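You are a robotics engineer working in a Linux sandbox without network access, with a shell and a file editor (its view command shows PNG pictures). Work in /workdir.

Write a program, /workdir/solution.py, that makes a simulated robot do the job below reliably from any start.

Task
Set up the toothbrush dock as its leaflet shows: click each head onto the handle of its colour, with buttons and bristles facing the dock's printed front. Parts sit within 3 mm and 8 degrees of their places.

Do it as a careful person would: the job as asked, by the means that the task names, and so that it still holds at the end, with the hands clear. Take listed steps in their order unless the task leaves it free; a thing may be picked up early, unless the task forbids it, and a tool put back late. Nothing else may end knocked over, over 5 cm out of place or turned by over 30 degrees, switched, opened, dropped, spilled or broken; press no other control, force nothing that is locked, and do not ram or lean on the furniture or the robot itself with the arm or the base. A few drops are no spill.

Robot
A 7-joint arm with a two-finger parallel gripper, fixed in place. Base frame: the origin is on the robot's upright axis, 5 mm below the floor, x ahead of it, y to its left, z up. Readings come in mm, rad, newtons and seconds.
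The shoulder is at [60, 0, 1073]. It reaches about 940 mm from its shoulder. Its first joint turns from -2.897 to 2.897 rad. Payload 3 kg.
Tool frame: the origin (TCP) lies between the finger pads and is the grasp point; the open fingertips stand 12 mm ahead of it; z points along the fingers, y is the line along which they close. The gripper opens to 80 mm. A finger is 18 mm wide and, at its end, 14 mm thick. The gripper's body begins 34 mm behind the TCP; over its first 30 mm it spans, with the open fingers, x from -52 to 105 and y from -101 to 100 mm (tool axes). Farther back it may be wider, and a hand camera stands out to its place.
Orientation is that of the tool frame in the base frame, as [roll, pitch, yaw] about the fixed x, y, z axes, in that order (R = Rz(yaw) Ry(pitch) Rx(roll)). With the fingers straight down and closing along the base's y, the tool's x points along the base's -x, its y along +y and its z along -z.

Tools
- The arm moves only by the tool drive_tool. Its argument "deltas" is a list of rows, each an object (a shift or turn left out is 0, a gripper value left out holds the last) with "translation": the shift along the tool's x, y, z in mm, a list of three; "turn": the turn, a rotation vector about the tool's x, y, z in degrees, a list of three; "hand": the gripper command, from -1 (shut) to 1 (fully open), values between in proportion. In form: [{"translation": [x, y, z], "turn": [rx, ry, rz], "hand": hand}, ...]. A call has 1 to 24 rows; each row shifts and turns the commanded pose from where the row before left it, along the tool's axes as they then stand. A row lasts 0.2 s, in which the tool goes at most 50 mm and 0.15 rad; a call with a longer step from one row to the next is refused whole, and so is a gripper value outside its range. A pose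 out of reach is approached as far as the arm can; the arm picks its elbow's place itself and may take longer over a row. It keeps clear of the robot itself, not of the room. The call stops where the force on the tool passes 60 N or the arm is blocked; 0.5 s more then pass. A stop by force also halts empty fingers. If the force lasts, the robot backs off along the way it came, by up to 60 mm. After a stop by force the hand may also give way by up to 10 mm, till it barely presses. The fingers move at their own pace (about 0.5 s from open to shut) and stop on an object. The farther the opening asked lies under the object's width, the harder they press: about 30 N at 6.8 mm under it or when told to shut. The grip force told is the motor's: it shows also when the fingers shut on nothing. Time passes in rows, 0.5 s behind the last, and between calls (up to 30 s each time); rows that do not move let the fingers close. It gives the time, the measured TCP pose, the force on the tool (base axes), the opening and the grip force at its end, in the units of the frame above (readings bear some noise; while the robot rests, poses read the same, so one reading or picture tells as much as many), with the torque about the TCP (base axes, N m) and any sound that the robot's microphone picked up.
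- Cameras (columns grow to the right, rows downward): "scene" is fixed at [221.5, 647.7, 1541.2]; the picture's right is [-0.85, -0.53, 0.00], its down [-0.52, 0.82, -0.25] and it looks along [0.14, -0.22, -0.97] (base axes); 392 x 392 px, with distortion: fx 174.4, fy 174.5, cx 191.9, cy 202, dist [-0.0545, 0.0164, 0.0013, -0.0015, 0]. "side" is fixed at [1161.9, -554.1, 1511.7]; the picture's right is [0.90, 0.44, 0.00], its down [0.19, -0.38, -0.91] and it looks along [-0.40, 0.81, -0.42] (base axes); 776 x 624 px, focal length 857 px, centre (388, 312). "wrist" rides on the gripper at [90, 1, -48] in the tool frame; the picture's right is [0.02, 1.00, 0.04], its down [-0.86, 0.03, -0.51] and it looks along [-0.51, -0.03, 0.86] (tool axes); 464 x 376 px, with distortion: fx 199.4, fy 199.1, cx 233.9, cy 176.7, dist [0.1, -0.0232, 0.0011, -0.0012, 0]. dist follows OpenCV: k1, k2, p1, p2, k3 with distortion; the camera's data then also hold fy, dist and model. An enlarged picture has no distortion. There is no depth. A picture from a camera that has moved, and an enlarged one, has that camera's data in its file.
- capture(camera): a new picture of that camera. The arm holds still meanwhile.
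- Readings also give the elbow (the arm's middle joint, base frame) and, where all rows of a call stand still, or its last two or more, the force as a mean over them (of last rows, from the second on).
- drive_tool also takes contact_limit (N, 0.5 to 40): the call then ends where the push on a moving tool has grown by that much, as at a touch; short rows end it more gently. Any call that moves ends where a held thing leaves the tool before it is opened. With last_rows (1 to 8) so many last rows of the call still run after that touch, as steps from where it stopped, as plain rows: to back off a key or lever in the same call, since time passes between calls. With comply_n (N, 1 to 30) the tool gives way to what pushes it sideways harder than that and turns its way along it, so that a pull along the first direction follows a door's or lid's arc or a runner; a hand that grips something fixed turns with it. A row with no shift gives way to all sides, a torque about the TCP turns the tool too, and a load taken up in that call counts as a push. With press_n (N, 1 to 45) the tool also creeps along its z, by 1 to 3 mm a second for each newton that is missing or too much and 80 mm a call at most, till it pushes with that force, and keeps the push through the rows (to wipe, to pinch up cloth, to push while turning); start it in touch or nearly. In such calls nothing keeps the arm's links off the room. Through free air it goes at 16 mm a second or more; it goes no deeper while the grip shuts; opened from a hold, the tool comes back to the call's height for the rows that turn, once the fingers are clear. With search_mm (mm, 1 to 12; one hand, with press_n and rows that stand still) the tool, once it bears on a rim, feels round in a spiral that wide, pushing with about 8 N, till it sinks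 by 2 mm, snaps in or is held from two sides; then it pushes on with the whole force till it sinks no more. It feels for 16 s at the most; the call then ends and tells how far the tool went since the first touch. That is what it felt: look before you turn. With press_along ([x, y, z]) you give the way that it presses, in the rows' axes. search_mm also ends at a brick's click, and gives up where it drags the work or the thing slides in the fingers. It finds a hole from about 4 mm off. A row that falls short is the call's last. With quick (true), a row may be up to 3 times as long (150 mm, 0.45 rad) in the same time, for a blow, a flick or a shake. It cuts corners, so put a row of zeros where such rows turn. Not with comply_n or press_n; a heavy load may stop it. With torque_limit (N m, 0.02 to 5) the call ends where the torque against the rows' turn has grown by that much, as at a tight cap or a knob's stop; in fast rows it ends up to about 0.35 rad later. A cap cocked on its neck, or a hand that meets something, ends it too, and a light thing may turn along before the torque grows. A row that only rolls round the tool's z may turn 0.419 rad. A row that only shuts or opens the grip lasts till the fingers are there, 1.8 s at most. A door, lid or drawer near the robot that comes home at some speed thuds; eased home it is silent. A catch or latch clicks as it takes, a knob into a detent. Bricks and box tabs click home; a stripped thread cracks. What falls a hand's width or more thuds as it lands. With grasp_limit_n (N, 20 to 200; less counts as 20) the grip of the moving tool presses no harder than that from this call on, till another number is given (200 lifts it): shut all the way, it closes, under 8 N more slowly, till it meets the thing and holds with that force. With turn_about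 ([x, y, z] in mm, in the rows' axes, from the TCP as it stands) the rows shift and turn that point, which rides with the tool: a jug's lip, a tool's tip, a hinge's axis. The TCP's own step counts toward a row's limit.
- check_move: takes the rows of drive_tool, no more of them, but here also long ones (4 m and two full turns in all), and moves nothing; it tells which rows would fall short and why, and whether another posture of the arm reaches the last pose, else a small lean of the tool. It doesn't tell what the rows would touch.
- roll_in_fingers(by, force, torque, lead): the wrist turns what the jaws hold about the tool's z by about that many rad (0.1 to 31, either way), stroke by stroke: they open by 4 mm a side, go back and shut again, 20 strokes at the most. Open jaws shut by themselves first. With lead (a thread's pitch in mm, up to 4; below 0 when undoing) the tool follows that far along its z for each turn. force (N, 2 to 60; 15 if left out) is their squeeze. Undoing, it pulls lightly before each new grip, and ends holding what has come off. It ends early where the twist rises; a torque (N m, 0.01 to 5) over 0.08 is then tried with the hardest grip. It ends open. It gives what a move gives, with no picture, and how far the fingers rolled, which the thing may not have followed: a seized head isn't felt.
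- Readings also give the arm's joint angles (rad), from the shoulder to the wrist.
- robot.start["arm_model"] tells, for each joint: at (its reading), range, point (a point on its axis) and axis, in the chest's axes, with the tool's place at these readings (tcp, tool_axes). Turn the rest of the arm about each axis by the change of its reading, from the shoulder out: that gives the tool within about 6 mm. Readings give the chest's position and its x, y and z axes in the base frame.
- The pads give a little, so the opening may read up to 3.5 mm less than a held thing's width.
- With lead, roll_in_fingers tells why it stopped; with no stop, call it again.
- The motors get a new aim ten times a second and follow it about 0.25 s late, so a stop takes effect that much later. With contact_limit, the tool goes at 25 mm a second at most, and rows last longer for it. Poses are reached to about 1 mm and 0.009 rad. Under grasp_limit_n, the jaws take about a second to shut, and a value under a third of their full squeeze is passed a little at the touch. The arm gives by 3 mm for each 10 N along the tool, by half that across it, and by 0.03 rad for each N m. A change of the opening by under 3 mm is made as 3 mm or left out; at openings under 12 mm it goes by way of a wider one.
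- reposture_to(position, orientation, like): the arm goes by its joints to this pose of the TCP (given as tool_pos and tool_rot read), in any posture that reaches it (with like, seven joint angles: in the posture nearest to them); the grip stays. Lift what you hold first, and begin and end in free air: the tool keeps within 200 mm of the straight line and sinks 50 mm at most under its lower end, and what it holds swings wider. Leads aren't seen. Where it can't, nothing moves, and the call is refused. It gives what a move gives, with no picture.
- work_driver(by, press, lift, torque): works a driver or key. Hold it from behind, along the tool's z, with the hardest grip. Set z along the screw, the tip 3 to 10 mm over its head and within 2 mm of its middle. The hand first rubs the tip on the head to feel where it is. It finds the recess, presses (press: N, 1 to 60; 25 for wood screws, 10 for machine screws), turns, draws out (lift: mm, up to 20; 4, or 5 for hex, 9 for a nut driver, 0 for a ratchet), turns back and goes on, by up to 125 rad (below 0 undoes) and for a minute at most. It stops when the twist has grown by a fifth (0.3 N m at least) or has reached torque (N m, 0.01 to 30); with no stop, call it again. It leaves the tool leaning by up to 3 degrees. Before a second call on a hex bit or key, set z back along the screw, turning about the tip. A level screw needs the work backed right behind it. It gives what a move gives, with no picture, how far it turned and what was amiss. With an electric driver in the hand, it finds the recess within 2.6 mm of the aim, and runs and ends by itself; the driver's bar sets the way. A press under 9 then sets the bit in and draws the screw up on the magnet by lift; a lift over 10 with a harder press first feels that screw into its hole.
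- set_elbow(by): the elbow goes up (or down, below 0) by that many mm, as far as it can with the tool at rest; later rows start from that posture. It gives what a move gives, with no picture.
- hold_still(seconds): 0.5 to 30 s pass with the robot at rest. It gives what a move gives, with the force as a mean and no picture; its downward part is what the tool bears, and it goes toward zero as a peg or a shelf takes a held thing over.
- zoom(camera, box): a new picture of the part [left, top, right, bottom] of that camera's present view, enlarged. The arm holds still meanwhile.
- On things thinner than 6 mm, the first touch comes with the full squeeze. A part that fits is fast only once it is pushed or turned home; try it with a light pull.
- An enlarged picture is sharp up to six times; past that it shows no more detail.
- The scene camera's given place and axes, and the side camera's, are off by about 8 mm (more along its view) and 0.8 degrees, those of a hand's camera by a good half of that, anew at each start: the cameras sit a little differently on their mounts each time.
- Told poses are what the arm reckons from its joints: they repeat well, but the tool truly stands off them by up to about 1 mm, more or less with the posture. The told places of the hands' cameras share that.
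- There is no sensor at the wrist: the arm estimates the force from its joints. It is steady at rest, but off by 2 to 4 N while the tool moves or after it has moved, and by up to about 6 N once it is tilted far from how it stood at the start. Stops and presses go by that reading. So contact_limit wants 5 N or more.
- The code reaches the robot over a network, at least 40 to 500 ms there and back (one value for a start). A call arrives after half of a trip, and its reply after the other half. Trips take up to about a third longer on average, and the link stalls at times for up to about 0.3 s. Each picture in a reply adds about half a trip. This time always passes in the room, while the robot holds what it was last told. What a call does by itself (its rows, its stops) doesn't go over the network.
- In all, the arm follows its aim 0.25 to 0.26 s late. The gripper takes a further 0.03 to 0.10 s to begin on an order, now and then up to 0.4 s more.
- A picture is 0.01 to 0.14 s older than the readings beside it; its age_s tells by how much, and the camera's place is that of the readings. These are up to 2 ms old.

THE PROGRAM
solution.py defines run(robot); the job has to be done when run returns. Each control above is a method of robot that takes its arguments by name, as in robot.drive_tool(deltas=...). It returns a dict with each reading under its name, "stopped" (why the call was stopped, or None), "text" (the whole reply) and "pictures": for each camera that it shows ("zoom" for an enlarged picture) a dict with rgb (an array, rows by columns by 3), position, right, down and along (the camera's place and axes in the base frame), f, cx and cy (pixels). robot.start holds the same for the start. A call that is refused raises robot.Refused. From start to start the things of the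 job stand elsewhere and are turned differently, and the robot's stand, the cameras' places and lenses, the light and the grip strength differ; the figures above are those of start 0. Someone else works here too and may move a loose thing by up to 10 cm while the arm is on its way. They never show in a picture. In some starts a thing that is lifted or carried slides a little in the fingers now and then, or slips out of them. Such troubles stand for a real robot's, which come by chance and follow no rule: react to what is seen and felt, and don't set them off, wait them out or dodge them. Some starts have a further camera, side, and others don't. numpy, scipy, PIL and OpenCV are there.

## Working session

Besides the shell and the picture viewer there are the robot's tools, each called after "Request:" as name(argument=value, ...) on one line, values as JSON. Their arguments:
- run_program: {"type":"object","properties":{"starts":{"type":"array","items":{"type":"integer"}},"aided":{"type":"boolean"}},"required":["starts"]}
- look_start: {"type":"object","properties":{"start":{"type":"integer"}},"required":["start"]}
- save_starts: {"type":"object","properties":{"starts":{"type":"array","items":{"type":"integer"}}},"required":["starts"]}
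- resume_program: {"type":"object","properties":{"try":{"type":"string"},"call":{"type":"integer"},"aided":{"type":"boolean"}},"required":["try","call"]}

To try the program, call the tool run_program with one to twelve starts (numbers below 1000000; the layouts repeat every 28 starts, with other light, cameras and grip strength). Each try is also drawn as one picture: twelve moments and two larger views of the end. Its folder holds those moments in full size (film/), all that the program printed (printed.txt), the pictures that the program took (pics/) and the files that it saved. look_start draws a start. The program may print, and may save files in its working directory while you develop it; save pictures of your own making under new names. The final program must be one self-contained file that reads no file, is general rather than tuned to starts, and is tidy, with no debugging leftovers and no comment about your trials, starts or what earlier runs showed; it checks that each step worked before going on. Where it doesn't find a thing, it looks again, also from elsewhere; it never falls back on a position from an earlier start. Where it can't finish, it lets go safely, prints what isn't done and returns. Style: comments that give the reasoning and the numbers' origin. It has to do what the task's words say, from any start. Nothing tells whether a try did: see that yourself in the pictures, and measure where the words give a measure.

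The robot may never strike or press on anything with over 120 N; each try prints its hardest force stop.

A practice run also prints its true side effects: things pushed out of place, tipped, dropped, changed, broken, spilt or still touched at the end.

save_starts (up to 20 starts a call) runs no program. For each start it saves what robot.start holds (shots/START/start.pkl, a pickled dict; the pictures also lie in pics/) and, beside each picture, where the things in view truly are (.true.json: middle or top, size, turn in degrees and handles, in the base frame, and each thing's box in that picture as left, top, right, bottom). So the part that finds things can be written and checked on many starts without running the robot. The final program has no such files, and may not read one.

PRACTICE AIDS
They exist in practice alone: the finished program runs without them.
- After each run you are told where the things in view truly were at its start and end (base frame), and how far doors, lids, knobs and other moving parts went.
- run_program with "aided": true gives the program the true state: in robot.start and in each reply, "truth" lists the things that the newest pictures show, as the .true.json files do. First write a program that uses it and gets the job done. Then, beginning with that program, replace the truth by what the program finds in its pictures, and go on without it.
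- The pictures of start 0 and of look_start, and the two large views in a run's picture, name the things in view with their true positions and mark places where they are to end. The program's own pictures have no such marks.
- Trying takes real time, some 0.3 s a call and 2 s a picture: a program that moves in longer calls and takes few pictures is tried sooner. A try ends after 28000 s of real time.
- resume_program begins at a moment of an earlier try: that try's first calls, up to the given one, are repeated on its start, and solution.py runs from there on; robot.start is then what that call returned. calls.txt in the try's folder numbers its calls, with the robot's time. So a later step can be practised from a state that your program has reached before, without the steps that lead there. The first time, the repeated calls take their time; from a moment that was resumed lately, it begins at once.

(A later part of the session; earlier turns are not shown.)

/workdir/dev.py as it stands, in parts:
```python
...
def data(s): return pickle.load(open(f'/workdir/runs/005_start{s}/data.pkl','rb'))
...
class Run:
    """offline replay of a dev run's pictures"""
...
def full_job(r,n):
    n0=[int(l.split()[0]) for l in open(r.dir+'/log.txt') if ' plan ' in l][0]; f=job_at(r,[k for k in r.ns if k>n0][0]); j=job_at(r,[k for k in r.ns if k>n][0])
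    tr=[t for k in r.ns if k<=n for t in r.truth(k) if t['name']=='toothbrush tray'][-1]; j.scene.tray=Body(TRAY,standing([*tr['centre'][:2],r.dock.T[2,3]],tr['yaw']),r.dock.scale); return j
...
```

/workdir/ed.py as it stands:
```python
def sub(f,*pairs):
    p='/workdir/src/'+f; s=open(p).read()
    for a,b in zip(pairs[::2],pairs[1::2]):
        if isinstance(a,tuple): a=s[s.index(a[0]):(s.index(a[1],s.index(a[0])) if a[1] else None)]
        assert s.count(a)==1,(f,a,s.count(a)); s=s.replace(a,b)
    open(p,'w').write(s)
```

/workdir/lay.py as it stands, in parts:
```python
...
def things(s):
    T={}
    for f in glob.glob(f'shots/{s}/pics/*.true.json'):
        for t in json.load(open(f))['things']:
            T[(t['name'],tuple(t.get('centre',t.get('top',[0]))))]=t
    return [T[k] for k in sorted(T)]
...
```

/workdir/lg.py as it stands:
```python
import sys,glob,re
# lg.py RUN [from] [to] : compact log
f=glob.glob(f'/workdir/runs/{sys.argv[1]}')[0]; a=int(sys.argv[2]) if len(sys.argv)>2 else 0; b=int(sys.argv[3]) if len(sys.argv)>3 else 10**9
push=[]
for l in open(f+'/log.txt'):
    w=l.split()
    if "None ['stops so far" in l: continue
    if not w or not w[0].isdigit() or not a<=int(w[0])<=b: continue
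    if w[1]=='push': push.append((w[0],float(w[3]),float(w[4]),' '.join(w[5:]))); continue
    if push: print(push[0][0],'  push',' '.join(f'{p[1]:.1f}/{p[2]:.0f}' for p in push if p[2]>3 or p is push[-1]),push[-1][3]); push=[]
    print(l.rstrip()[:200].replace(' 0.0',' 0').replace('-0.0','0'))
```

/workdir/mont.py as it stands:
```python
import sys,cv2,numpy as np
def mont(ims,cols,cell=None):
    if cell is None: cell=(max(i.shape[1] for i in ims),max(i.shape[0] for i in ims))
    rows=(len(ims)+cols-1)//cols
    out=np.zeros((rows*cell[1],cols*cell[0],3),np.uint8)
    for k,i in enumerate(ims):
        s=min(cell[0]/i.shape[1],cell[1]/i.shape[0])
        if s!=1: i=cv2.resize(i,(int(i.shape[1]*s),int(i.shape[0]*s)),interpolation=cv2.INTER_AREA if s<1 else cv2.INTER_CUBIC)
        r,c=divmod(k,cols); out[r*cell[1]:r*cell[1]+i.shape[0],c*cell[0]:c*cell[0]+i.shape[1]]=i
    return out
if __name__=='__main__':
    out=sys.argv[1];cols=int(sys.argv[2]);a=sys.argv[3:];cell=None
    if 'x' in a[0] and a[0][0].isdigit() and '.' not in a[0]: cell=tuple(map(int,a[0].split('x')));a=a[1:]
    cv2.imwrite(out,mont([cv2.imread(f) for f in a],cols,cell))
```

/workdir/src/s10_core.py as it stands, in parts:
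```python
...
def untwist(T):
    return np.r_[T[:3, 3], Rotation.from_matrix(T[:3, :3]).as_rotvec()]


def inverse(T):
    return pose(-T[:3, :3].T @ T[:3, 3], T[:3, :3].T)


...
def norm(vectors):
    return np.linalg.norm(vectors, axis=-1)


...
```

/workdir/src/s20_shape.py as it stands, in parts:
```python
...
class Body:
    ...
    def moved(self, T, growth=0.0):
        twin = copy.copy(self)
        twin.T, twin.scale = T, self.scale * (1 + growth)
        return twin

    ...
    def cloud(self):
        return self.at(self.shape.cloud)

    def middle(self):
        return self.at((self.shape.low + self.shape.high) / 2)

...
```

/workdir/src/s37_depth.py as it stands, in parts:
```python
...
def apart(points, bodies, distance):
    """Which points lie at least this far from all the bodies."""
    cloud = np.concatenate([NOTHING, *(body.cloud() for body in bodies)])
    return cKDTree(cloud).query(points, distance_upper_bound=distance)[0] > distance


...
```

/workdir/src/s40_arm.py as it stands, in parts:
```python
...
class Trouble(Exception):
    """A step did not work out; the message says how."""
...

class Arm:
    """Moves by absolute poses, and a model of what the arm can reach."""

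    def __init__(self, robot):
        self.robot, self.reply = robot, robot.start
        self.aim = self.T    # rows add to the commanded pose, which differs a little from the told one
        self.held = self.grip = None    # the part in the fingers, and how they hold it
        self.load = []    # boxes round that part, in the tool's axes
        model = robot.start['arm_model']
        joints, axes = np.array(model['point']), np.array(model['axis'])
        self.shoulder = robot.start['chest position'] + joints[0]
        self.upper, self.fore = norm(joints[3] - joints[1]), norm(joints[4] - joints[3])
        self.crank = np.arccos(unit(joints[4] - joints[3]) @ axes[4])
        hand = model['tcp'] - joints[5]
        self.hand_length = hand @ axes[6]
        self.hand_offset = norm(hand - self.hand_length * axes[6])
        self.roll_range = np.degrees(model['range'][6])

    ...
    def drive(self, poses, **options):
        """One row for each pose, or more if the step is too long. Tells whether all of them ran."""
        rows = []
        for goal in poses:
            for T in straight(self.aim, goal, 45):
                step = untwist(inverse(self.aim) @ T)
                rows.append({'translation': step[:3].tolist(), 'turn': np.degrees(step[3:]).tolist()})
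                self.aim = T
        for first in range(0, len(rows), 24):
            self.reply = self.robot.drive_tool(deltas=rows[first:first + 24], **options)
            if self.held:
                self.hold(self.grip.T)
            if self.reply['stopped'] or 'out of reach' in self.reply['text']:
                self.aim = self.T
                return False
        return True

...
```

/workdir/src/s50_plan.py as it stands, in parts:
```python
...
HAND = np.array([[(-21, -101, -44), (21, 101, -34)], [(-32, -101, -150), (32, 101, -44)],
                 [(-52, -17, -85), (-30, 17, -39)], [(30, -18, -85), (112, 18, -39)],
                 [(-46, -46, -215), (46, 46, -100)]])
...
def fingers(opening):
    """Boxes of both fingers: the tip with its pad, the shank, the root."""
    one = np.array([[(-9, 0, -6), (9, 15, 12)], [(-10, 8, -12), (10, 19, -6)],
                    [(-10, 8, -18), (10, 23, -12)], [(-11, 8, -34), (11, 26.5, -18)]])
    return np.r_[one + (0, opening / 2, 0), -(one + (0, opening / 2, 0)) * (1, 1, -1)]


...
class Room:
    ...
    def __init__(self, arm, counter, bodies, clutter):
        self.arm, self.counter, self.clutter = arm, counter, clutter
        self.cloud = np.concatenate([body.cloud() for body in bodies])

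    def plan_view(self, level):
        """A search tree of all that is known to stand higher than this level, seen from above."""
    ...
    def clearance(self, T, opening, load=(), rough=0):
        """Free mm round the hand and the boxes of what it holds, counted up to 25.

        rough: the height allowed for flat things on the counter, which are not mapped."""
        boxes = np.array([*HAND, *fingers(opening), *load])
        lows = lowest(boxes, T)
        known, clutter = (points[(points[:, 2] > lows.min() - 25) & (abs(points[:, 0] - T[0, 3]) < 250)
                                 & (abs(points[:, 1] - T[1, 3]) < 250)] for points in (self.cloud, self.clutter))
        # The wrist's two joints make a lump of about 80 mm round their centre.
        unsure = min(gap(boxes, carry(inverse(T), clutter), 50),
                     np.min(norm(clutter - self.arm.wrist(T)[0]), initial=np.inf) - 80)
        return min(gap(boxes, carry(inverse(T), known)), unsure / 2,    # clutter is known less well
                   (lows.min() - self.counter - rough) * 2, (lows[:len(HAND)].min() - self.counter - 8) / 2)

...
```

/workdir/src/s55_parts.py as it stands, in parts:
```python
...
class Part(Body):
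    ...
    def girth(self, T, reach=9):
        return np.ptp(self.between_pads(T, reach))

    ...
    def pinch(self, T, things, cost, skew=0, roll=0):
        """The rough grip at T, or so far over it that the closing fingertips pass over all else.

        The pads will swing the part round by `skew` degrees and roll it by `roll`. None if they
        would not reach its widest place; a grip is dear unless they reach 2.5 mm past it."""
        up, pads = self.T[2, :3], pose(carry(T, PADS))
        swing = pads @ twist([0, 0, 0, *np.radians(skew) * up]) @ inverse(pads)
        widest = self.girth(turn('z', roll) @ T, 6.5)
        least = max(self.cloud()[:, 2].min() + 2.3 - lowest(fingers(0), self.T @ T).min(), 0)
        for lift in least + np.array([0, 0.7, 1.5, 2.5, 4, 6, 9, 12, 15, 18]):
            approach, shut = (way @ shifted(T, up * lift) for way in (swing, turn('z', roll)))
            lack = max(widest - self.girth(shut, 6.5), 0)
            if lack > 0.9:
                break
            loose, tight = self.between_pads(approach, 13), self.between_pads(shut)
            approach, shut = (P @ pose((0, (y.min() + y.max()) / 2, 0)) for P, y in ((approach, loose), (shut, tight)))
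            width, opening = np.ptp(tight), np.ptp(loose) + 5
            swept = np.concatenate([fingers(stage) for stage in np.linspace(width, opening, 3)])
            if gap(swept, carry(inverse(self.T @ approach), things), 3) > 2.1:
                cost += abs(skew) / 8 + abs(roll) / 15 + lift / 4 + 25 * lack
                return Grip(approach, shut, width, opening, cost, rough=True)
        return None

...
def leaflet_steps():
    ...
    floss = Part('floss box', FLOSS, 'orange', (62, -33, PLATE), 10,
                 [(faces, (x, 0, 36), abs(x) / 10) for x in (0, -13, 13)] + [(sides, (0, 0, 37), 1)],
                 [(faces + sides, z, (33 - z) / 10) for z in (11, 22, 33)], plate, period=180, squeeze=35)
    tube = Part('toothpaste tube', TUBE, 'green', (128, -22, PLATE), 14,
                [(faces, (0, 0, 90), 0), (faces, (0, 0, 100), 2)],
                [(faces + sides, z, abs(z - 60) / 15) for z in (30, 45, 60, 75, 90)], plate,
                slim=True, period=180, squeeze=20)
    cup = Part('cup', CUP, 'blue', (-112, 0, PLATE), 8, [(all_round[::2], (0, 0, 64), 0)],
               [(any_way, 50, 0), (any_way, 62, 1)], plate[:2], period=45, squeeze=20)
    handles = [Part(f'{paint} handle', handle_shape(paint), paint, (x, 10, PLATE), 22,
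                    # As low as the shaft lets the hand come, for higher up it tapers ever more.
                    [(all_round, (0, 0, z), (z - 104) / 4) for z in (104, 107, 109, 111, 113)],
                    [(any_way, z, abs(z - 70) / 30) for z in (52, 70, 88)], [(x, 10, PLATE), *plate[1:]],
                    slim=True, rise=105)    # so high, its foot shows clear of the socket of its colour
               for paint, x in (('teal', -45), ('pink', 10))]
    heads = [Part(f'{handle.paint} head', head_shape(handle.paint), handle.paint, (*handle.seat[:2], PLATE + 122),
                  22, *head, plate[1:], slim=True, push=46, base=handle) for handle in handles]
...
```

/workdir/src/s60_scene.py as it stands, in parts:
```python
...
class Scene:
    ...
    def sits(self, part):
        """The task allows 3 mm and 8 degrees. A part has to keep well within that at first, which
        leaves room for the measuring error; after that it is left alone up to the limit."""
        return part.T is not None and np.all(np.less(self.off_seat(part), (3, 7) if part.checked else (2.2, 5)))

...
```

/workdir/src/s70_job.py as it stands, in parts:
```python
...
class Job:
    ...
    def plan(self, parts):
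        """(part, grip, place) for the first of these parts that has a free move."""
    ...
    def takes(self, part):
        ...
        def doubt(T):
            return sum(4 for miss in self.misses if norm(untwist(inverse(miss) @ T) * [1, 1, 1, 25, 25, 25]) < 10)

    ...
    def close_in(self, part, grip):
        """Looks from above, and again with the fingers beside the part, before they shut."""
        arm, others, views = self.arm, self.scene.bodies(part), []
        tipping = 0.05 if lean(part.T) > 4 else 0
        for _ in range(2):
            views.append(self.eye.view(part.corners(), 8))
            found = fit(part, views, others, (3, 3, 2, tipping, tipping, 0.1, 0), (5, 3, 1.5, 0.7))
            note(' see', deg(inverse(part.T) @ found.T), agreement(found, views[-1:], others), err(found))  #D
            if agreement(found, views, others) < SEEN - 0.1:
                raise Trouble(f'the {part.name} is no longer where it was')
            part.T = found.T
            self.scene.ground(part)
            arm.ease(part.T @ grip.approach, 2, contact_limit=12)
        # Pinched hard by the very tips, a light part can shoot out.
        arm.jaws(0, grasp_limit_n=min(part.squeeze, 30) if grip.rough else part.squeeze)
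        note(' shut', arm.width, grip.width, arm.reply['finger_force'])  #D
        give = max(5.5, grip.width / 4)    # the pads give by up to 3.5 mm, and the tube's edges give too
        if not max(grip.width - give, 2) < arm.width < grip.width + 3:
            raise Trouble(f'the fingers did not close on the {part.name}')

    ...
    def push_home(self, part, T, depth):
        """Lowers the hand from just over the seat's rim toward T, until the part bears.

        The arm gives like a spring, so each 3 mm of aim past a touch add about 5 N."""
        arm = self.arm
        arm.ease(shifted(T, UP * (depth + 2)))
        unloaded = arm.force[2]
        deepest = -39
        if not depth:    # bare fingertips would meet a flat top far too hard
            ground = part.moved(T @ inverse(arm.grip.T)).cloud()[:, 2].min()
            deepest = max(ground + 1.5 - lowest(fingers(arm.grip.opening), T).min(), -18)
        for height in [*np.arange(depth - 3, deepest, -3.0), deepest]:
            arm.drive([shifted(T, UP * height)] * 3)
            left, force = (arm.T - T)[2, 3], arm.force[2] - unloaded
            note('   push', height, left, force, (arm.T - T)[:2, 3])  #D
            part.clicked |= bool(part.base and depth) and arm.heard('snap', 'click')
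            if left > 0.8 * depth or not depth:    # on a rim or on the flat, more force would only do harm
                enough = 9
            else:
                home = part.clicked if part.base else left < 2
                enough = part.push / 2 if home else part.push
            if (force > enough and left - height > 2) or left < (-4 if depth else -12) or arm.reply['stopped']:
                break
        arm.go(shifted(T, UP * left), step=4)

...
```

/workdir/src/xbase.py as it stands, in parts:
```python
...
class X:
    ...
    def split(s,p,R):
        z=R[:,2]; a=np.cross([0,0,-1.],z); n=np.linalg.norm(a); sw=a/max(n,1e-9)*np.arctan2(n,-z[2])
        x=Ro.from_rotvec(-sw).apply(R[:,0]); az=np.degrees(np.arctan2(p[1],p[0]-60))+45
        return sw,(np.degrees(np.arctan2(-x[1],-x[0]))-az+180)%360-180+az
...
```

```bash
cd /workdir; python3 lg.py 030_start65 252 300 | cut -c1-150; echo; python3 lg.py 030_start65 459 490 | cut -c1-170; echo;  python3 lg.py 030_start65 546 600 | grep -v found | cut -c1-170
```

```text
252 fallen! toothpaste tube 5 0.94 err -0.8 0.8 -1.3 yaw 1 tilt 94/94
252 plan toothpaste tube 1 20.26 [90.0 -94.1 0 1.6 77.7] [-112.0 0 20.0] 00
256  see [-0.2 -0.9 -0.6 0.5 0.1 -0.4] 0.91 err -1.0 0 -1.6 yaw 1 tilt 95/94
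259  see [0.3 -1.2 -0.2 0.2 0.1 -0.1] 0.84 err -1.1 -0.2 -1.9 yaw 1 tilt 95/94
262  shut 32.20 36.74 16.70
267  held [3.7 -0.4 0.1 -0.3 -2.7 0] 0.41 err -0.7 -1.3 -1.5 yaw 15 tilt 3/2 31.30 17.90
268  base [-1.2 1.3 0.1 0 0 0] 0.91
270  held [-3.0 0.2 0.1 0.2 2.3 0] 0.45 err 1.2 -1.2 -0.5 yaw 15 tilt 5/3 31.30 17.40
271  base [-1.1 1.5 0.2 0 0 0] 0.94
276   push -0.3/5 -0.4/10 [0.1 1.1]
282 plan toothpaste tube 1 3.81 [0.0 10.0 0 0 93.3] [128.0 -22.0 20.0] 01
287 MOVED toothpaste tube 8.72 [437.0 607.0 910.0] [431.0 609.0 904.0] -4.00 0 tcp [437.0 606.7 986.7]
288  see [3.0 -2.3 0.8 0 0 0.4] 0.33 err 1.7 -1.9 0.2 yaw 19 tilt 0/0
289 TROUBLE the toothpaste tube is no longer where it was
295 dock anew 0.88 [536.1 546.5 824.6]

459 fallen! toothpaste tube 5 0.90 err -0.2 0.1 -1.1 yaw -0 tilt 101/101
459 plan toothpaste tube 1 32.59 [90.0 84.3 0 0 31.1] [-315.6 -41.2 26.4] 101.28
463  review teal handle 00 17.62
464  see [0.1 0.6 0.1 0 0 0.1] 0.84 err -0.1 0.1 -1.8 yaw -0 tilt 101/101
467  see [0.2 -0.2 -0.2 -0.1 0.1 -0.2] 0.83 err 0.2 0.2 -1.1 yaw -0 tilt 101/101
470 !! None ['heard: thud, thud']
470  shut 25.90 28.57 15.60
474 MOVED teal toothbrush handle 13.15 [211.0 743.0 904.0] [213.0 730.0 904.0] -66.00 0 tcp [263.6 667.9 893.4]
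474 MOVED pink toothbrush handle 8.94 [156.0 776.0 904.0] [160.0 768.0 904.0] -100.00 0 tcp [263.6 667.9 893.4]
474 MOVED floss box 1147.31 [247.0 581.0 852.0] [381.0 -190.0 13.0] -93.00 90 tcp [263.6 667.9 893.4]
474 MOVED teal brush head 6.08 [121.0 697.0 864.0] [120.0 691.0 864.0] 154.00 0 tcp [263.6 667.9 893.4]
474 MOVED pink brush head 9.85 [185.0 645.0 864.0] [181.0 636.0 864.0] -70.00 0 tcp [263.6 667.9 893.4]
474 MOVED toothbrush tray 14.32 [224.0 675.0 835.0] [221.0 661.0 835.0] -35.00 0 tcp [263.6 667.9 893.4]
474  held [-0.4 -0.3 0.1 -0.6 1.1 -2.1] 0.41 err -4.4 0 -0.7 yaw 2 tilt 102/99 25.20 16.90
476  held [0.4 -0.1 0.1 -0.3 -0.7 2.9] 0.43 err -3.7 1.0 0 yaw 2 tilt 101/99 25.20 16.30
481   push -2.3/1 [0.5 0.3]
488 MOVED toothpaste tube 7.00 [292.0 660.0 847.0] [292.0 660.0 840.0] -107.00 94 tcp [171.4 572.8 1170.4]

546 tray 0.88 [220.2 661.0 824.4] [[221.0, 661.0, 835.0]]
546 fallen? floss box 00 None
546 RESULT gone floss box
546 plan toothpaste tube 1 23.19 [90.0 -94.3 0 2.4 77.6] [-112.0 0 20.0] 00
550  review teal head 0.23 105.48
550 TROUBLE something near the toothpaste tube has been moved
556 dock anew 0.95 [536.1 546.6 824.6]
576 tray 0.69 [219.8 661.5 824.2] [[221.0, 661.0, 835.0]]
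576 plan toothpaste tube 1 23.76 [90.0 -77.3 0 1.6 46.5] [-112.0 0 20.0] 00
581  see [-0.2 -0.6 0 -0.1 0 0.2] 0.96 err -0.7 0.1 -1.2 yaw -0 tilt 94/94
584  see [-0.1 -0.5 0.2 -0.2 0.1 -0.3] 0.86 err -0.6 0 -0.9 yaw -0 tilt 94/94
587  shut 28.10 31.30 16.30
590 !! stopped in row 10: the arm was blocked (hand on something outside); the commanded pose is now the measured one ['the wrist leant on something, up to 65 N', 'hardes
590 TROUBLE a move ended early (stopped in row 10: the arm was blocked (hand on something outside); the commanded pose is now the measured one)
591 !! None ['the wrist leant on something, up to 6 N', 'hardest press of base, trunk or arm so far: 65 N']
592 !! None ['the wrist leant on something, up to 6 N', 'hardest press of base, trunk or arm so far: 65 N']
593 !! None ['hardest press of base, trunk or arm so far: 65 N']
594 !! None ['hardest press of base, trunk or arm so far: 65 N']
596 !! None ['hardest press of base, trunk or arm so far: 65 N']
597 dock anew 0.74 [536.1 546.6 824.6]
597  review cover 0.48 376.91
597  review cup 0.36 97.54
597 plan toothpaste tube 1 8.51 [90.0 -77.3 0 1.5 46.2] [-112.0 0 20.0] 00
598 !! None ['hardest press of base, trunk or arm so far: 65 N']
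599 !! stopped in row 4: the arm was blocked (hand on something outside); the commanded pose is now the measured one ['the wrist leant on something, up to 66 N', 'hardest
599 TROUBLE a move ended early (stopped in row 4: the arm was blocked (hand on something outside); the commanded pose is now the measured one)
600 !! None ['the wrist leant on something, up to 9 N', 'hardest press of base, trunk or arm so far: 65 N']
```

```bash
cd /workdir; python3 lg.py 030_start60 524 540 | cut -c1-150; grep -E " shut | plan " runs/030_start60/log.txt | awk '$1>520 && $1<810' | cut -c1-130; python3 lg.py 030_start60 755 803 | grep -v found| cut -c1-170
```

```text
524 fallen! cup 5 0.97 err 0.1 0.7 0 yaw -4 tilt 86/86
524 plan cup 1 18.10 [160.0 -85.8 0 0 65.0] [-315.0 -36.9 3.0] 00
530  see [-0.9 0.4 -0.5 -0.3 -0.2 0.2] 0.97 err 0.2 0.1 1.1 yaw -5 tilt 85/86
533  see [-0.2 0.2 0.1 0.1 0.1 0.1] 0.95 err 0.1 0.1 1.3 yaw -4 tilt 86/86
536  shut 63.00 58.80 18.00
537 TROUBLE the fingers did not close on the cup
524 plan cup 1 18.10 [160.0 -85.8 0.0 0.0 65.0] [-315.0 -36.9 3.0] 0.00
536  shut 63.00 58.80 18.00
565 plan cup 1 22.28 [-180.0 -86.3 0.0 0.0 65.0] [-314.5 -35.9 2.7] 0.00
577  shut 62.70 58.86 16.70
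606 plan cup 1 25.83 [165.0 -86.1 0.0 0.0 65.0] [-314.3 -36.6 3.1] 0.00
618  shut 63.00 58.86 18.20
647 plan cup 1 30.95 [166.0 -86.8 0.0 0.0 65.0] [-314.4 -36.4 3.0] 0.00
659  shut 62.20 58.85 17.60
661 plan teal handle 1 3.96 [150.0 0.0 0.0 0.0 116.4] [-45.0 10.0 20.0] 0.02
672  shut 24.10 27.38 28.00
715 plan cup 1 29.04 [148.0 -86.0 0.0 0.0 65.0] [-313.6 -36.4 2.7] 0.00
727  shut 7.60 58.82 20.40
755 plan cup 1 15.38 [-180.0 -68.7 -0.0 0.0 65.0] [-17.5 -35.0 20.0] 0.00
767  shut 61.60 58.86 18.90
787 plan teal handle 1 3.92 [150.0 0.0 0.0 0.0 116.4] [-45.0 10.0 20.0] 0.02
798  shut 24.10 27.38 28.00
755 fallen! cup 5 0.97 err 0.5 0.2 0.1 yaw 5 tilt 86/86
755 plan cup 1 15.38 [-180.0 -68.7 0 0 65.0] [-17.5 -35.0 20.0] 00
761  see [-1.2 0.2 0.1 -0.1 0.1 -0.2] 0.97 err 0.3 0 1.2 yaw 3 tilt 86/86
764  see [0 0 0 -0.1 0 0] 0.92 err 0.2 0 1.3 yaw 3 tilt 86/86
767  shut 61.60 58.86 18.90
771  held [2.2 3.3 -5.8 2.6 -1.3 0] 0.75 err -5.5 -4.3 -5.3 yaw -13 tilt 3/20 61.60 18.80
772  base [-0.3 0.3 -0.1 0 0 0.1] 0.62
774  held [2.1 0.4 -5.8 0.2 -1.3 0] 0.83 err -7.0 -5.4 -4.8 yaw -13 tilt 2/17 61.60 18.30
775  base [-1.2 0.4 -0.1 0 0 0] 0.68
780   push -25.0/-24 [1.8 -2.2]
787 plan teal handle 1 3.92 [150.0 0 0 0 116.4] [-45.0 10.0 20.0] 02
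791 MOVED toothbrush dock 21.10 [682.0 355.0 851.0] [703.0 353.0 851.0] -48.00 0 tcp [393.2 666.8 990.3]
791 MOVED yellow brush head 20.22 [745.0 321.0 891.0] [782.0 300.0 891.0] -50.00 0 tcp [393.2 666.8 990.3]
791 MOVED yellow brush head 16.49 [782.0 300.0 891.0] [766.0 319.0 891.0] -50.00 0 tcp [393.2 666.8 990.3]
791 MOVED clear brush cover 20.22 [755.0 313.0 891.0] [775.0 310.0 891.0] 132.00 0 tcp [393.2 666.8 990.3]
791 MOVED floss box 20.10 [701.0 283.0 871.0] [721.0 281.0 871.0] -48.00 0 tcp [393.2 666.8 990.3]
791 MOVED toothpaste tube 20.02 [756.0 239.0 906.0] [776.0 238.0 906.0] 133.00 0 tcp [393.2 666.8 990.3]
791 MOVED rinse cup 33.96 [649.0 347.0 903.0] [661.0 332.0 875.0] -119.00 86 tcp [393.2 666.8 990.3]
792  see [-0.9 0.7 0 0 0 0.3] 0.91 err 0.2 1.3 0.7 yaw 2 tilt 0/0
795  see [-0.3 0 0 0 0 0] 0.84 err 0 1.6 0.6 yaw 2 tilt 0/0
798  shut 24.10 27.38 28.00
802  held [1.0 -1.4 0.1 -0.9 -0.4 0.1] 0.93 err -0.1 1.1 -0.2 yaw 1 tilt 1/0 24.10 27.90
803  base [-0.5 -0.1 0 0 0 0] 07
803 TROUBLE the place for the teal handle is not seen where it was
```

```bash
cd /workdir; cat dev.py | head -70; python3 - <<'E'
import pickle,numpy as np
np.set_printoptions(suppress=True,linewidth=200)
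for r,a,b in (('030_start60',768,787),('030_start65',588,600),('030_start65',465,473)):
    d=pickle.load(open(f'runs/{r}/data.pkl','rb')); print(r,d['dock'][0][:3,3])
    for q in d['q']:
        if a<=q[0]<=b: print(q[0],np.round(q[2]),np.round(q[3],2),np.round(q[1],2),np.round(q[4]),q[5])
print(d['start']['arm_model']['range'])
E
```

```text
import glob,json,pickle,os,sys,time
from mont import mont
for _f in sorted(glob.glob('/workdir/src/s[0-9]*.py')): exec(compile(open(_f).read(),_f,'exec'))
np.set_printoptions(precision=2,suppress=True,linewidth=170)
def loadpic(f):
    d=json.load(open(f[:-4]+'.json')); d={k:(np.array(v) if isinstance(v,list) else v) for k,v in d.items()}
    d['rgb']=cv2.imread(f)[...,::-1].copy(); return d
def draw(view,bodies,others=(),z=1,reach=1.5,crop=False):
    im=cv2.resize(np.uint8(view.rgb[...,::-1].clip(0,255)),None,fx=z,fy=z,interpolation=cv2.INTER_CUBIC)
    for b in bodies:
        e=Edges(view,b,[o for o in [*others,*bodies] if o is not b],reach)
        uv=view.project(b.at(b.shape.points[e.index]))[0]; m=e.misses(b)
        for p,w,mm in zip(uv,e.weight,m):
            cv2.circle(im,tuple(np.int32(((p+.5)*z-.5)*16)),10,(0,255,0) if w>.1 and abs(mm)<.5 else (0,0,255),-1,cv2.LINE_AA,4)
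    return im
SS=[0,1,2,3,4,6,7,8,9,10,12,13]
def data(s): return pickle.load(open(f'/workdir/runs/005_start{s}/data.pkl','rb'))
def show(ims,cols,cell=None,name='a'): cv2.imwrite(f'/workdir/v/{name}.png',mont(ims,cols,cell))
def shape_of(name):
    w=name.split()
    if 'head' in w and 'brush' in w: return SH.setdefault(name,head_shape(w[0]))
    if 'handle' in w and 'toothbrush' in w: return SH.setdefault(name,handle_shape(w[0]))
    return {'clear brush cover':COVER,'floss box':FLOSS,'toothpaste tube':TUBE,'rinse cup':CUP}.get(name)
SH={}
def true_parts(truth,s):
    return [(t['name'],Body(shape_of(t['name']),standing([*t['centre'][:2],t['foot_top_z'][0]],t['yaw']),s)) for t in truth if shape_of(t['name'])]
S7=[28,29,31,39,41]
def data7(s): return pickle.load(open(f'/workdir/runs/007_start{s}/data.pkl','rb'))
def true_dock(truth):
    dk=[t for t in truth if t['name']=='toothbrush dock'][0]
    return Body(DOCK,standing([*dk['centre'][:2],dk['foot_top_z'][0]],dk['yaw']),dk['size'][0]/310)
def views_of(d,tags,m=np.eye(4)):
    return [View(v['pic'],m,[Body(FINGER, v['T'] @ turn('z', side) @ pose((0, v['width'] / 2, 0))) for side in (0, 180)]) for v in d['views'] if v['tag'] in tags]
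def topmap(P,dock):
    q=carry(inverse(dock.T),P); q=q[np.argsort(q[:,2])]; im=np.full((330,760,3),255,np.uint8)
    uv=np.int32(q[:,:2]*[.65,-.65]+[480,230]); ok=(uv>=0).all(1)&(uv<[760,330]).all(1)&(q[:,2]>-10)
    col=cv2.applyColorMap(np.uint8(q[:,2].clip(0,300)/300*255)[:,None],cv2.COLORMAP_TURBO)[:,0]; col[q[:,2]<30]=215
    im[uv[ok,1],uv[ok,0]]=col[ok]; return im
NAMES={'cover':'clear brush cover','floss box':'floss box','tube':'toothpaste tube','cup':'rinse cup','teal handle':'teal toothbrush handle','pink handle':'pink toothbrush handle','teal head':'teal brush head','pink head':'pink brush head'}
def miss_of(p,T,truth):
    c=[standing([*t['centre'][:2],t['foot_top_z'][0]],t['yaw'])@pose((0,1.2*('head' in p.name),0)) for t in truth if t['name']==NAMES.get(p.name,'yellow brush head')]
    if not c: return None
    t=min(c,key=lambda t:norm(t[:3,3]-T[:3,3])); return np.r_[T[:3,3]-t[:3,3],wrap(heading(T[:3,0])-heading(t[:3,0]),p.period)]
def note(*a):
    f=lambda x: f'{x:.2f}' if isinstance(x,(float,np.floating)) else '['+' '.join(f'{y:.1f}' for y in x)+']' if isinstance(x,np.ndarray) and x.ndim==1 else str(x)
    print(*map(f,a))
def deg(T): return untwist(T)*[1,1,1,57.3,57.3,57.3]
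class Run:
    """offline replay of a dev run's pictures"""
    def __init__(s,name):
        s.dir=glob.glob(f'/workdir/runs/{name}')[0]; s.d=d=pickle.load(open(s.dir+'/data.pkl','rb'))
        s.files=sorted(glob.glob(s.dir+'/pics/*zoom*.png'),key=lambda f:int(os.path.basename(f).split('_')[0])); s.meta={p[0]:(f,*p[1:]) for f,p in zip(s.files,d['pics'])}
        s.dock=Body(DOCK,*d['dock']); s.ns=list(s.meta)
    def view(s,n):
        f,T,w,_,_=s.meta[n]
        return View(loadpic(f),s.d['mount'],[Body(FINGER, T @ turn('z', side) @ pose((0, w / 2, 0))) for side in (0, 180)])
    def views(s,a,b): return [s.view(n) for n in s.ns if a<=n<=b]
    def T(s,n): return s.meta[n][1]
    def truth(s,n): return s.meta[n][4]
    def parts(s,n):
        ps=sum(leaflet_steps(),[])
        for p,T in zip(ps,s.meta[n][3]): p.T=T; p.scale=s.dock.scale
        return {p.name:p for p in ps}
NAMES['toothpaste tube']='toothpaste tube'
def gripinfo(g): return np.r_[wrap(heading(g.T[:3,1])-90),np.degrees(np.arctan2(-g.T[2,0],-g.T[2,2])),carry(g.T,[0,0,3])]
def job_at(r,n):
    class R: start=r.d['start']
    j=Job(R); j.scene.dock=r.dock; j.scene.clutter=r.d['clutter']; j.eye.mount=r.d['mount']
    for p,T in zip(j.parts,r.meta[n][3]): p.T=T; p.scale=r.dock.scale
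    j.arm.aim=r.T(n); j.P={p.name:p for p in j.parts}; return j
030_start60 [682.8952813  354.381014   827.32587857]
768 [454. 564. 909.] [3.14 0.3  2.75] [ 0.4   0.75  0.77  1.63 -0.94  1.09  1.93] [ 276.  155. 1263.] 61.6
769 [556. 446. 980.] [-2.38 -0.18 -2.14] [ 0.32  0.66  0.77  1.62 -1.21  1.48  0.39] [ 270.  131. 1287.] 61.6
770 [642. 345. 960.] [-3.12 -1.2  -0.86] [ 0.34  0.72  0.59  1.65 -1.53  1.63 -0.82] [ 290.  131. 1264.] 61.6
773 [641. 345. 932.] [ 3.05 -1.18 -0.75] [ 0.34  0.78  0.6   1.63 -1.55  1.63 -0.84] [ 300.  134. 1249.] 61.6
776 [639. 348. 930.] [ 3.14 -1.18 -0.82] [ 0.34  0.78  0.6   1.64 -1.55  1.62 -0.8 ] [ 300.  134. 1249.] 61.6
777 [638. 348. 929.] [-3.14 -1.18 -0.83] [ 0.34  0.78  0.6   1.64 -1.55  1.62 -0.8 ] [ 300.  134. 1249.] 61.6
778 [639. 348. 928.] [-3.14 -1.18 -0.83] [ 0.34  0.78  0.6   1.63 -1.55  1.62 -0.8 ] [ 300.  135. 1248.] 62.2
779 [639. 348. 926.] [ 3.14 -1.18 -0.82] [ 0.34  0.78  0.6   1.64 -1.56  1.61 -0.8 ] [ 301.  134. 1248.] 63.0
780 [642. 349. 915.] [-3.14 -1.17 -0.82] [ 0.34  0.8   0.59  1.64 -1.56  1.59 -0.79] [ 304.  134. 1244.] 63.8
781 [641. 349. 915.] [-3.14 -1.17 -0.82] [ 0.34  0.8   0.59  1.63 -1.56  1.6  -0.79] [ 304.  135. 1243.] 63.8
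782 [641. 350. 914.] [-3.12 -1.17 -0.84] [ 0.34  0.8   0.59  1.63 -1.56  1.59 -0.78] [ 304.  135. 1243.] 63.8
783 [640. 352. 911.] [-3.12 -1.17 -0.84] [ 0.34  0.81  0.59  1.63 -1.57  1.59 -0.78] [ 304.  136. 1241.] 64.4
784 [643. 344. 895.] [ 3.1  -1.17 -0.78] [ 0.35  0.84  0.58  1.62 -1.57  1.59 -0.78] [ 309.  137. 1234.] 64.1
785 [643. 345. 886.] [ 3.1  -1.17 -0.79] [ 0.35  0.85  0.57  1.61 -1.57  1.59 -0.77] [ 311.  140. 1228.] 63.8
786 [643. 345. 885.] [ 3.1  -1.17 -0.79] [ 0.35  0.85  0.57  1.61 -1.57  1.59 -0.77] [ 311.  140. 1228.] 70.8
787 [644. 345. 932.] [ 3.1  -1.17 -0.79] [ 0.32  0.78  0.61  1.64 -1.55  1.61 -0.83] [ 301.  129. 1252.] 70.8
030_start65 [536.09967545 546.529641   824.62085943]
588 [281. 663. 890.] [ 3.14  0.29 -0.28] [ 0.61  0.85  0.74  1.55 -0.3   0.96 -1.51] [ 256.  204. 1237.] 27.9
589 [390. 623. 957.] [ 2.91 -0.89 -0.27] [ 1.1   0.81  0.29  1.28 -1.05  1.57 -1.12] [ 166.  264. 1234.] 27.9
590 [433. 616. 962.] [-2.95 -1.33 -0.71] [ 1.24  0.93  0.11  1.22 -1.31  1.7  -0.9 ] [ 149.  289. 1197.] 27.8
591 [433. 616. 962.] [-2.95 -1.33 -0.71] [ 1.24  0.93  0.11  1.22 -1.31  1.7  -0.9 ] [ 149.  289. 1197.] 27.8
592 [ 433.  616. 1050.] [-2.96 -1.34 -0.7 ] [ 1.25  0.81  0.1   1.22 -1.31  1.74 -1.01] [ 141.  273. 1233.] 27.8
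593 [ 477.  552. 1074.] [-2.73  0.01 -2.01] [ 0.86  0.42  0.21  1.52 -0.53  1.2   0.11] [ 181.  164. 1328.] 27.8
594 [ 494.  529. 1075.] [-3.14  0.09 -2.71] [ 0.73  0.38  0.19  1.56 -0.13  1.13  0.53] [ 193.  141. 1336.] 27.8
596 [ 535.  501. 1074.] [ 3.14  0.08 -1.59] [ 0.52  0.43  0.35  1.51 -0.1   1.17 -0.69] [ 222.  125. 1327.] 27.8
598 [432. 608. 995.] [ 3.12 -1.35 -0.52] [ 1.22  0.87  0.14  1.24 -1.33  1.74 -0.97] [ 149.  281. 1214.] 27.8
599 [434. 615. 960.] [-3.   -1.34 -0.67] [ 1.23  0.94  0.13  1.2  -1.32  1.72 -0.91] [ 152.  289. 1193.] 27.8
600 [434. 615. 960.] [-2.99 -1.33 -0.68] [ 1.23  0.94  0.13  1.2  -1.32  1.71 -0.91] [ 152.  289. 1194.] 27.8
030_start65 [536.09967545 546.529641   824.62085943]
465 [332. 590. 851.] [-3.14 -0.3   0.08] [ 0.84  0.6   0.35  1.89 -0.76  0.67 -1.5 ] [ 199.  199. 1291.] 63.4
466 [333. 590. 850.] [ 3.14 -0.29  0.09] [ 0.84  0.6   0.36  1.88 -0.75  0.68 -1.52] [ 201.  200. 1290.] 63.4
468 [333. 589. 850.] [-3.14 -0.3   0.09] [ 0.85  0.6   0.35  1.89 -0.77  0.67 -1.49] [ 199.  199. 1291.] 63.4
469 [333. 589. 849.] [-3.14 -0.3   0.09] [ 0.85  0.6   0.34  1.89 -0.77  0.67 -1.49] [ 199.  200. 1291.] 63.4
470 [332. 589. 849.] [-3.14 -0.3   0.09] [ 0.85  0.6   0.34  1.89 -0.77  0.67 -1.49] [ 199.  200. 1291.] 25.9
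471 [332. 588. 893.] [-3.14 -0.3   0.09] [ 0.82  0.51  0.39  1.91 -0.71  0.73 -1.55] [ 189.  183. 1311.] 25.9
472 [293. 634. 934.] [ 3.09  0.04 -1.95] [ 0.96  0.52  0.28  1.73 -0.12  0.87  0.09] [ 171.  200. 1306.] 25.2
473 [264. 668. 893.] [ 3.14 -0.29  2.87] [1.11 0.67 0.13 1.57 0.26 0.94 1.33] [ 166.  239. 1269.] 25.2
[[-2.86234, 2.86234], [-1.72788, 1.72788], [-2.86234, 2.86234], [0.10472, 3.03687], [-2.86234, 2.86234], [-0.57596, 3.12414], [-3.64774, 2.07694]]
```

```bash
cd /workdir; grep -n "def find_held" -A22 src/s3*.py | cut -d- -f3- ; grep -n "def apart" -A10 src/s*.py | cut -d- -f3-; grep -n "def plausible" -A22 src/s37_depth.py | cut -d- -f2-; cat src/s45_eye.py
```

```text
src/s37_depth.py:228:def find_held(part, view, others, tool, slides, wobbly):
    """The part as it sits in the fingers, from where it is expected.

    One view hardly tells a slide from a swing round the pads. A part that hangs under them
    has no cause to swing, so a swing has to fit the picture much better to be believed."""
    pads = standing(carry(tool, PADS), heading(tool[:3, 1]) - 90)
    view = copy.copy(view)
    view.benefit = 0 if wobbly else 0.45    # broad sides, seen at a glancing angle, mirror what is behind
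    best = (-1.0, part)
    # Ever wider searches, each with the gain that it has to bring and the score that ends the search.
    for swings, drops, reach, gain, enough in (([0], [0], 1, 0, 1.25),
                                               ([0], [0], 3, 0, 1.1),
                                               ([0], slides, 3, 0.12, 0.7),
                                               (range(-24, 25, 4), slides, 3, 0.35, 0)):
        free = wobbly or len(swings) > 1
        spread = (0.7, 0.7, 1.2 if len(slides) > 1 else 0.4, 0.05 * free, 0.06 * free, 0.02, 0)
        trials = [part.moved(pads @ turn('xy', angles) @ pose(-drop * UP) @ inverse(pads) @ part.T)
                  for *angles, drop in itertools.product((-2.5, 0, 2.5) if free else [0], swings, drops)]
        score, found = best_fit(trials, [view], others, spread, reach, pads, grip_score)
        best = max(best, (score - gain, found), key=lambda found: found[0])
        if best[0] > enough:
            break
    return best[1]
src/s37_depth.py:34:def apart(points, bodies, distance):
    """Which points lie at least this far from all the bodies."""
    cloud = np.concatenate([NOTHING, *(body.cloud() for body in bodies)])
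    return cKDTree(cloud).query(points, distance_upper_bound=distance)[0] > distance


def crowds(points, radius, count):
    """The places, seen from above, where most points lie within about this radius."""
    points, places = thinned(points, 3), []
    while len(points) > 8 and len(places) < count:
        tree = cKDTree(points[:, :2])
147:def plausible(score, part, others, dock):
    """A match counts for nothing if it takes up the room of something else."""
    free = np.mean(apart(part.cloud(), others, 2.5)) > 0.5 and (unsunk(part, dock).T - part.T)[2, 3] < 3
    return score * free, part


def suiting(part, cloud, others):
    """The cloud's points that have the part's colour and belong to nothing known."""
    points, colours = cloud
    if part.paint:
        return points[(tint(colours[None], part.paint)[0] > 1) & apart(points, others, 5)]
    return points[pale(colours) & apart(points, others, 13)]    # a thing's depth spreads to the ground round it


def find_standing(part, cloud, views, others, dock):
    """(likeness, part) for the upright place that suits the part best."""
    points = suiting(part, cloud, others)
    radius, height = part.shape.high[0] * part.scale, part.shape.high[2]
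    rise = (dock.own(points)[:, 2] - floor_at(dock.own(points))) / height
    low, high = (0.2, 1.4) if part.paint else (0.88, 1.15)    # of the clear cover, the top shows best
    best = (0.0, None) if part.T is None else best_fit(spun(part), views, others, (3, 3, 2, 0, 0, 0.2, 0), 4)
    for place in crowds(points[(rise > low) & (rise < high)], radius, 7):
        if best[0] > SURE:
class Eye:
    """The hand camera."""

    def __init__(self, arm):
        self.arm, self.lens = arm, arm.robot.start['pictures']['wrist']
        self.seat = inverse(arm.T) @ View(self.lens).told
        self.size = np.array(self.lens['rgb'].shape[1::-1])
        self.mount = np.eye(4)    # from the told seat to the true one

    def view(self, points=None, border=4):
        """An enlarged picture round these points, or the whole field without distortion."""
        arm, low, high = self.arm, np.zeros(2), self.size
        if points is not None:
            local = carry(inverse(arm.T @ self.seat @ self.mount), points)
            flat = np.clip(local[:, :2] / np.maximum(local[:, 2:], 1), -1.4, 1.4)
            bend = 1 + self.lens['dist'][0] * norm(flat) ** 2 + self.lens['dist'][1] * norm(flat) ** 4
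            uv = flat * bend[:, None] * self.lens['f'] + [self.lens['cx'], self.lens['cy']]
            # Past six times there is no more detail.
            half = self.size / 2 * np.clip(np.max((np.ptp(uv, axis=0) + 2 * border) / self.size), 1 / 6, 1)
            middle = np.clip((uv.min(0) + uv.max(0)) / 2, half, self.size - half)
            low, high = np.maximum(middle - half, 0), np.minimum(middle + half, self.size)
        reply = arm.robot.zoom(camera='wrist', box=np.r_[low, high].tolist())
        fingers = [Body(FINGER, arm.T @ turn('z', side) @ pose((0, arm.width / 2, 0))) for side in (0, 180)]
        return View(reply['pictures']['zoom'], self.mount, fingers)

    def round_about(self, place, radius):
        """A picture that reaches this many mm to either side of a place."""
        return self.view(place + np.outer((-radius, radius), self.arm.T[:3, 1]))

    def stance(self, place, yaw, slant, distance, room, steps=()):
        """A hand pose that sees `place` along `yaw`, about `slant` degrees off the upright.

        Where that is out of reach or not free, the hand leans, backs away or lets the place
        move off the picture's middle, as little as will do. None if nothing does. The
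        same has to hold for each of the steps aside from that pose."""
        out = turn('z', self.arm.bearing(place))
        changes = itertools.product(range(-25, 45, 5), range(0, 20, 5), range(0, 200, 40))
        for outward, off, back in sorted(changes, key=lambda c: abs(c[0]) + c[1] + c[2] / 8):
            T = out @ turn('y', -outward) @ inverse(out) @ hand_pose((0, 0, 0), yaw, slant - 25)
            sight = (T @ turn('y', -25 - off))[:3, 2]    # the fingers show at 56 degrees
            T[:3, 3] = place - sight * (distance + back) - T[:3, :3] @ self.seat[:3, 3]
            poses = [T, *(T @ pose(step) for step in steps)]
            if (all(self.arm.spare(P) > 3 for P in poses)
                    and all(room.clearance(P, self.arm.width, self.arm.load) > 20 for P in poses)):
                return T
        return None
```

```bash
cd /workdir; cp -r src src_bak_030; python3 - <<'E'
exec(open('ed.py').read())
sub('s50_plan.py',
'''        self.cloud = np.concatenate([body.cloud() for body in bodies])
''',
'''        self.cloud = np.concatenate([body.cloud() for body in bodies])
        self.coarse = np.r_[self.cloud[::20], clutter]
''',
'''        boxes = np.array([*HAND, *fingers(opening), *load])
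        lows''',
'''        if any(shift_of(block, T, 150) < 50 for block in self.arm.blocks):
            return 0
        boxes, wrist = np.array([*HAND, *fingers(opening), *load]), self.arm.wrist(T)[0]
        lows''',
'''                     np.min(norm(clutter - self.arm.wrist(T)[0]), initial=np.inf) - 80)''',
'''                     np.min(norm(self.coarse - wrist), initial=wrist[2] - self.counter) - 80)''')
sub('s40_arm.py',
'''class Arm:
''',
'''def shift_of(A, B, radius):
    """About how far a thing of this radius moves between two poses."""
    return norm(untwist(inverse(A) @ B) * np.repeat((1, radius), 3))


class Arm:
''',
'''        model = robot.start['arm_model']
''',
'''        self.blocks = []    # hand poses at which the arm was blocked by something unseen
        model = robot.start['arm_model']
''',
'''            if self.reply['stopped'] or 'out of reach' in self.reply['text']:
''',
'''            if 'blocked' in str(self.reply['stopped']):
                self.blocks.append(self.T)
            if self.reply['stopped'] or 'out of reach' in self.reply['text']:
''')
sub('s70_job.py',
'''norm(untwist(inverse(miss) @ T) * [1, 1, 1, 25, 25, 25]) < 10)''','''shift_of(miss, T, 25) < 10)''',
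('''        give = max(5.5''','''            raise Trouble(f'the fingers did not close'''),
'''        # The pads give by up to 3.5 mm. The tube's edges give too, and the cup is not quite round.
        if not max(grip.width - max(5.5, grip.width / 4), 2) < arm.width < grip.width + max(3, grip.width / 8):
''',
'''        unloaded = arm.force[2]
''','''        unloaded = arm.force
''',
'''            left, force = (arm.T - T)[2, 3], arm.force[2] - unloaded
''',
'''            # A seat guides the part from the side; on the flat, a push from any side is enough.
            left, force = (arm.T - T)[2, 3], (arm.force - unloaded)[2] if depth else norm(arm.force - unloaded)
''',
'''(force > enough and left - height > 2) or left < (-4 if depth else -12) or arm.reply['stopped']:''',
'''(force > enough and abs(left - height) > 2) or left < (-4 if depth else -12) or arm.reply['stopped']:''')
sub('s55_parts.py',
'''[(any_way, 50, 0), (any_way, 62, 1)], plate[:2]''','''[(any_way, 44, 0), (any_way, 53, 2), (any_way, 62, 7)], plate[:2]''',
'''        widest = self.girth(''',
'''        if skew and not apart(things[things[:, 2] > self.middle()[2] - 3],
                              [self.moved(self.T @ inverse(swing))], 1.5).all():
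            cost += 12    # swinging round, it would shove a neighbour
        widest = self.girth(''')
E
grep -h "blocked" runs/0[12]*/log.txt | grep '!!' | cut -c1-150 | awk '{$1="";print}' | sort | uniq -c | sort -rn | head; grep -l "blocked" runs/0[12]*/log.txt; awk 'length>120 && !/#D$/' src/s*.py
```

```text
      1  !! stopped in row 2: the arm was blocked (arm near the robot's body); the commanded pose is now the measured one ['stops so far: 1', "stopped in row
runs/014_start9/log.txt
```

```bash
cd /workdir; python3 - <<'E'
exec(open('ed.py').read())
sub('s55_parts.py',
'''        if skew and not apart(things[things[:, 2] > self.middle()[2] - 3],
                              [self.moved(self.T @ inverse(swing))], 1.5).all():
''','''        if skew and not apart(things[things[:, 2] > self.middle()[2]], [self.moved(self.T @ swing)], 1.5).all():
''')
E
sed -n '70,140p' dev.py; ls *.py shots | tr '\n' ' '
```

```text
    j.arm.aim=r.T(n); j.P={p.name:p for p in j.parts}; return j
TRUTH=[]
def err(p):
    c=[t for t in TRUTH if t['name']==NAMES.get(p.name,'yellow brush head')]
    if not c: return p.T[:3,3]
    t=min(c,key=lambda t:norm(t['centre']-p.middle())); return 'err %.1f %.1f %.1f yaw %.0f tilt %.0f/%s'%(*(p.middle()-t['centre']),wrap(heading(p.T[:3,0])-t.get('yaw',0),p.period),lean(p.T),t.get('tilt'))
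def full_job(r,n):
    n0=[int(l.split()[0]) for l in open(r.dir+'/log.txt') if ' plan ' in l][0]; f=job_at(r,[k for k in r.ns if k>n0][0]); j=job_at(r,[k for k in r.ns if k>n][0])
    tr=[t for k in r.ns if k<=n for t in r.truth(k) if t['name']=='toothbrush tray'][-1]; j.scene.tray=Body(TRAY,standing([*tr['centre'][:2],r.dock.T[2,3]],tr['yaw']),r.dock.scale); return j
DEBUG={'truth':[]}
dev.py ed.py jd.py lay.py lg.py mont.py ov.py solution.py st.py  shots: 0 1 10 11 12 13 2 3 4 5 56 57 58 59 6 60 61 62 63 64 65 66 67 68 69 7 8 84 85 86 87 88 89 9 
```

```bash
cd /workdir; cat > plansim.py <<'E'
import sys
src=open('dev.py').read().replace('/workdir/src/',f'/workdir/{sys.argv[1]}/'); exec(src)
import io,contextlib
seen={}
for d in sorted(glob.glob('runs/0[12]*'),reverse=True):
    s=int(d.split('start')[1])%28
    if s in seen or not os.path.exists(d+'/data.pkl') or not os.path.exists(d+'/log.txt'): continue
    L=open(d+'/log.txt').read()
    if ' cal ' not in L or ' plan ' not in L: continue
    seen[s]=d
for s,d in sorted(seen.items()):
    r=Run(d[5:]); n0=[int(l.split()[0]) for l in open(r.dir+'/log.txt') if ' plan ' in l][0]
    j=full_job(r,n0); out=[]; t0=time.time()
    costs=[]
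    def note(*a):
        if a[0]=='plan': costs.append(a[3])
    for step in j.steps:
        for _ in range(8):
            todo=[p for p in step if p.T is not None and not j.scene.sits(p)]
            if not todo: break
            try: p,g,T=j.plan(todo)
            except Trouble as e: out.append(str(e)); break
            p.T=T
    print(d[5:],len(costs),' '.join(f'{c:.0f}' for c in costs),out,f'{time.time()-t0:.0f}s')
E
(python3 plansim.py src_bak_030 > /tmp/a.txt 2>&1 &) ; python3 plansim.py src > /tmp/b.txt 2>&1; sleep 5; paste -d'\n' /tmp/a.txt /tmp/b.txt
```

```text
027_start56 12 8 3 4 8 3 15 10 2 4 5 3 2 [] 16s
027_start56 12 8 3 4 8 3 15 10 2 4 5 3 2 [] 21s
028_start29 11 2 10 4 5 3 11 3 4 4 2 2 [] 13s
028_start29 11 2 10 4 5 3 11 3 4 4 2 2 [] 17s
026_start30 20 inf inf inf inf inf inf inf inf inf inf inf inf 6 28 13 7 4 4 3 2 ['there is no free way to move the right yellow head', 'there is no free way to move the cover'] 72s
026_start30 20 inf inf inf inf inf inf inf inf inf inf inf inf 6 28 13 7 4 4 3 2 ['there is no free way to move the right yellow head', 'there is no free way to move the cover'] 94s
027_start59 12 10 2 6 6 5 20 10 2 4 4 2 3 [] 17s
027_start59 12 10 2 6 6 5 20 10 2 4 4 2 3 [] 22s
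025_start32 13 9 3 9 3 5 5 15 9 2 4 4 2 2 [] 19s
025_start32 13 9 3 9 3 5 5 15 9 2 4 4 2 2 [] 26s
026_start33 11 2 3 10 3 4 11 2 5 4 2 2 [] 10s
026_start33 11 2 3 10 3 4 11 2 5 4 2 2 [] 15s
029_start34 11 9 5 5 3 16 10 2 4 4 2 2 [] 19s
029_start34 11 9 5 5 3 16 10 2 4 4 2 2 [] 24s
027_start63 12 10 4 7 5 6 19 10 3 3 3 2 2 [] 21s
027_start63 12 10 4 7 5 6 19 10 3 3 3 2 2 [] 30s
028_start92 13 10 2 inf 6 6 3 17 10 2 4 4 2 16 [] 21s
028_start92 13 10 2 inf 6 6 3 17 10 2 4 4 2 16 [] 29s
017_start9 11 9 2 5 5 5 13 2 4 4 3 2 [] 11s
017_start9 11 9 2 5 5 5 13 2 4 4 3 2 [] 15s
028_start94 11 4 3 9 5 14 9 2 7 5 4 2 [] 13s
028_start94 11 4 3 9 5 14 9 2 7 5 4 2 [] 17s
019_start67 10 5 7 5 3 13 2 3 3 2 2 [] 13s
019_start67 10 5 7 5 3 13 2 3 3 2 2 [] 17s
028_start68 11 9 9 3 4 4 17 2 4 4 2 3 [] 12s
028_start68 11 9 9 3 4 4 17 2 4 4 2 3 [] 16s
028_start97 10 8 4 7 4 10 2 4 4 3 2 [] 11s
028_start97 10 8 4 7 4 10 2 4 4 3 2 [] 16s
```

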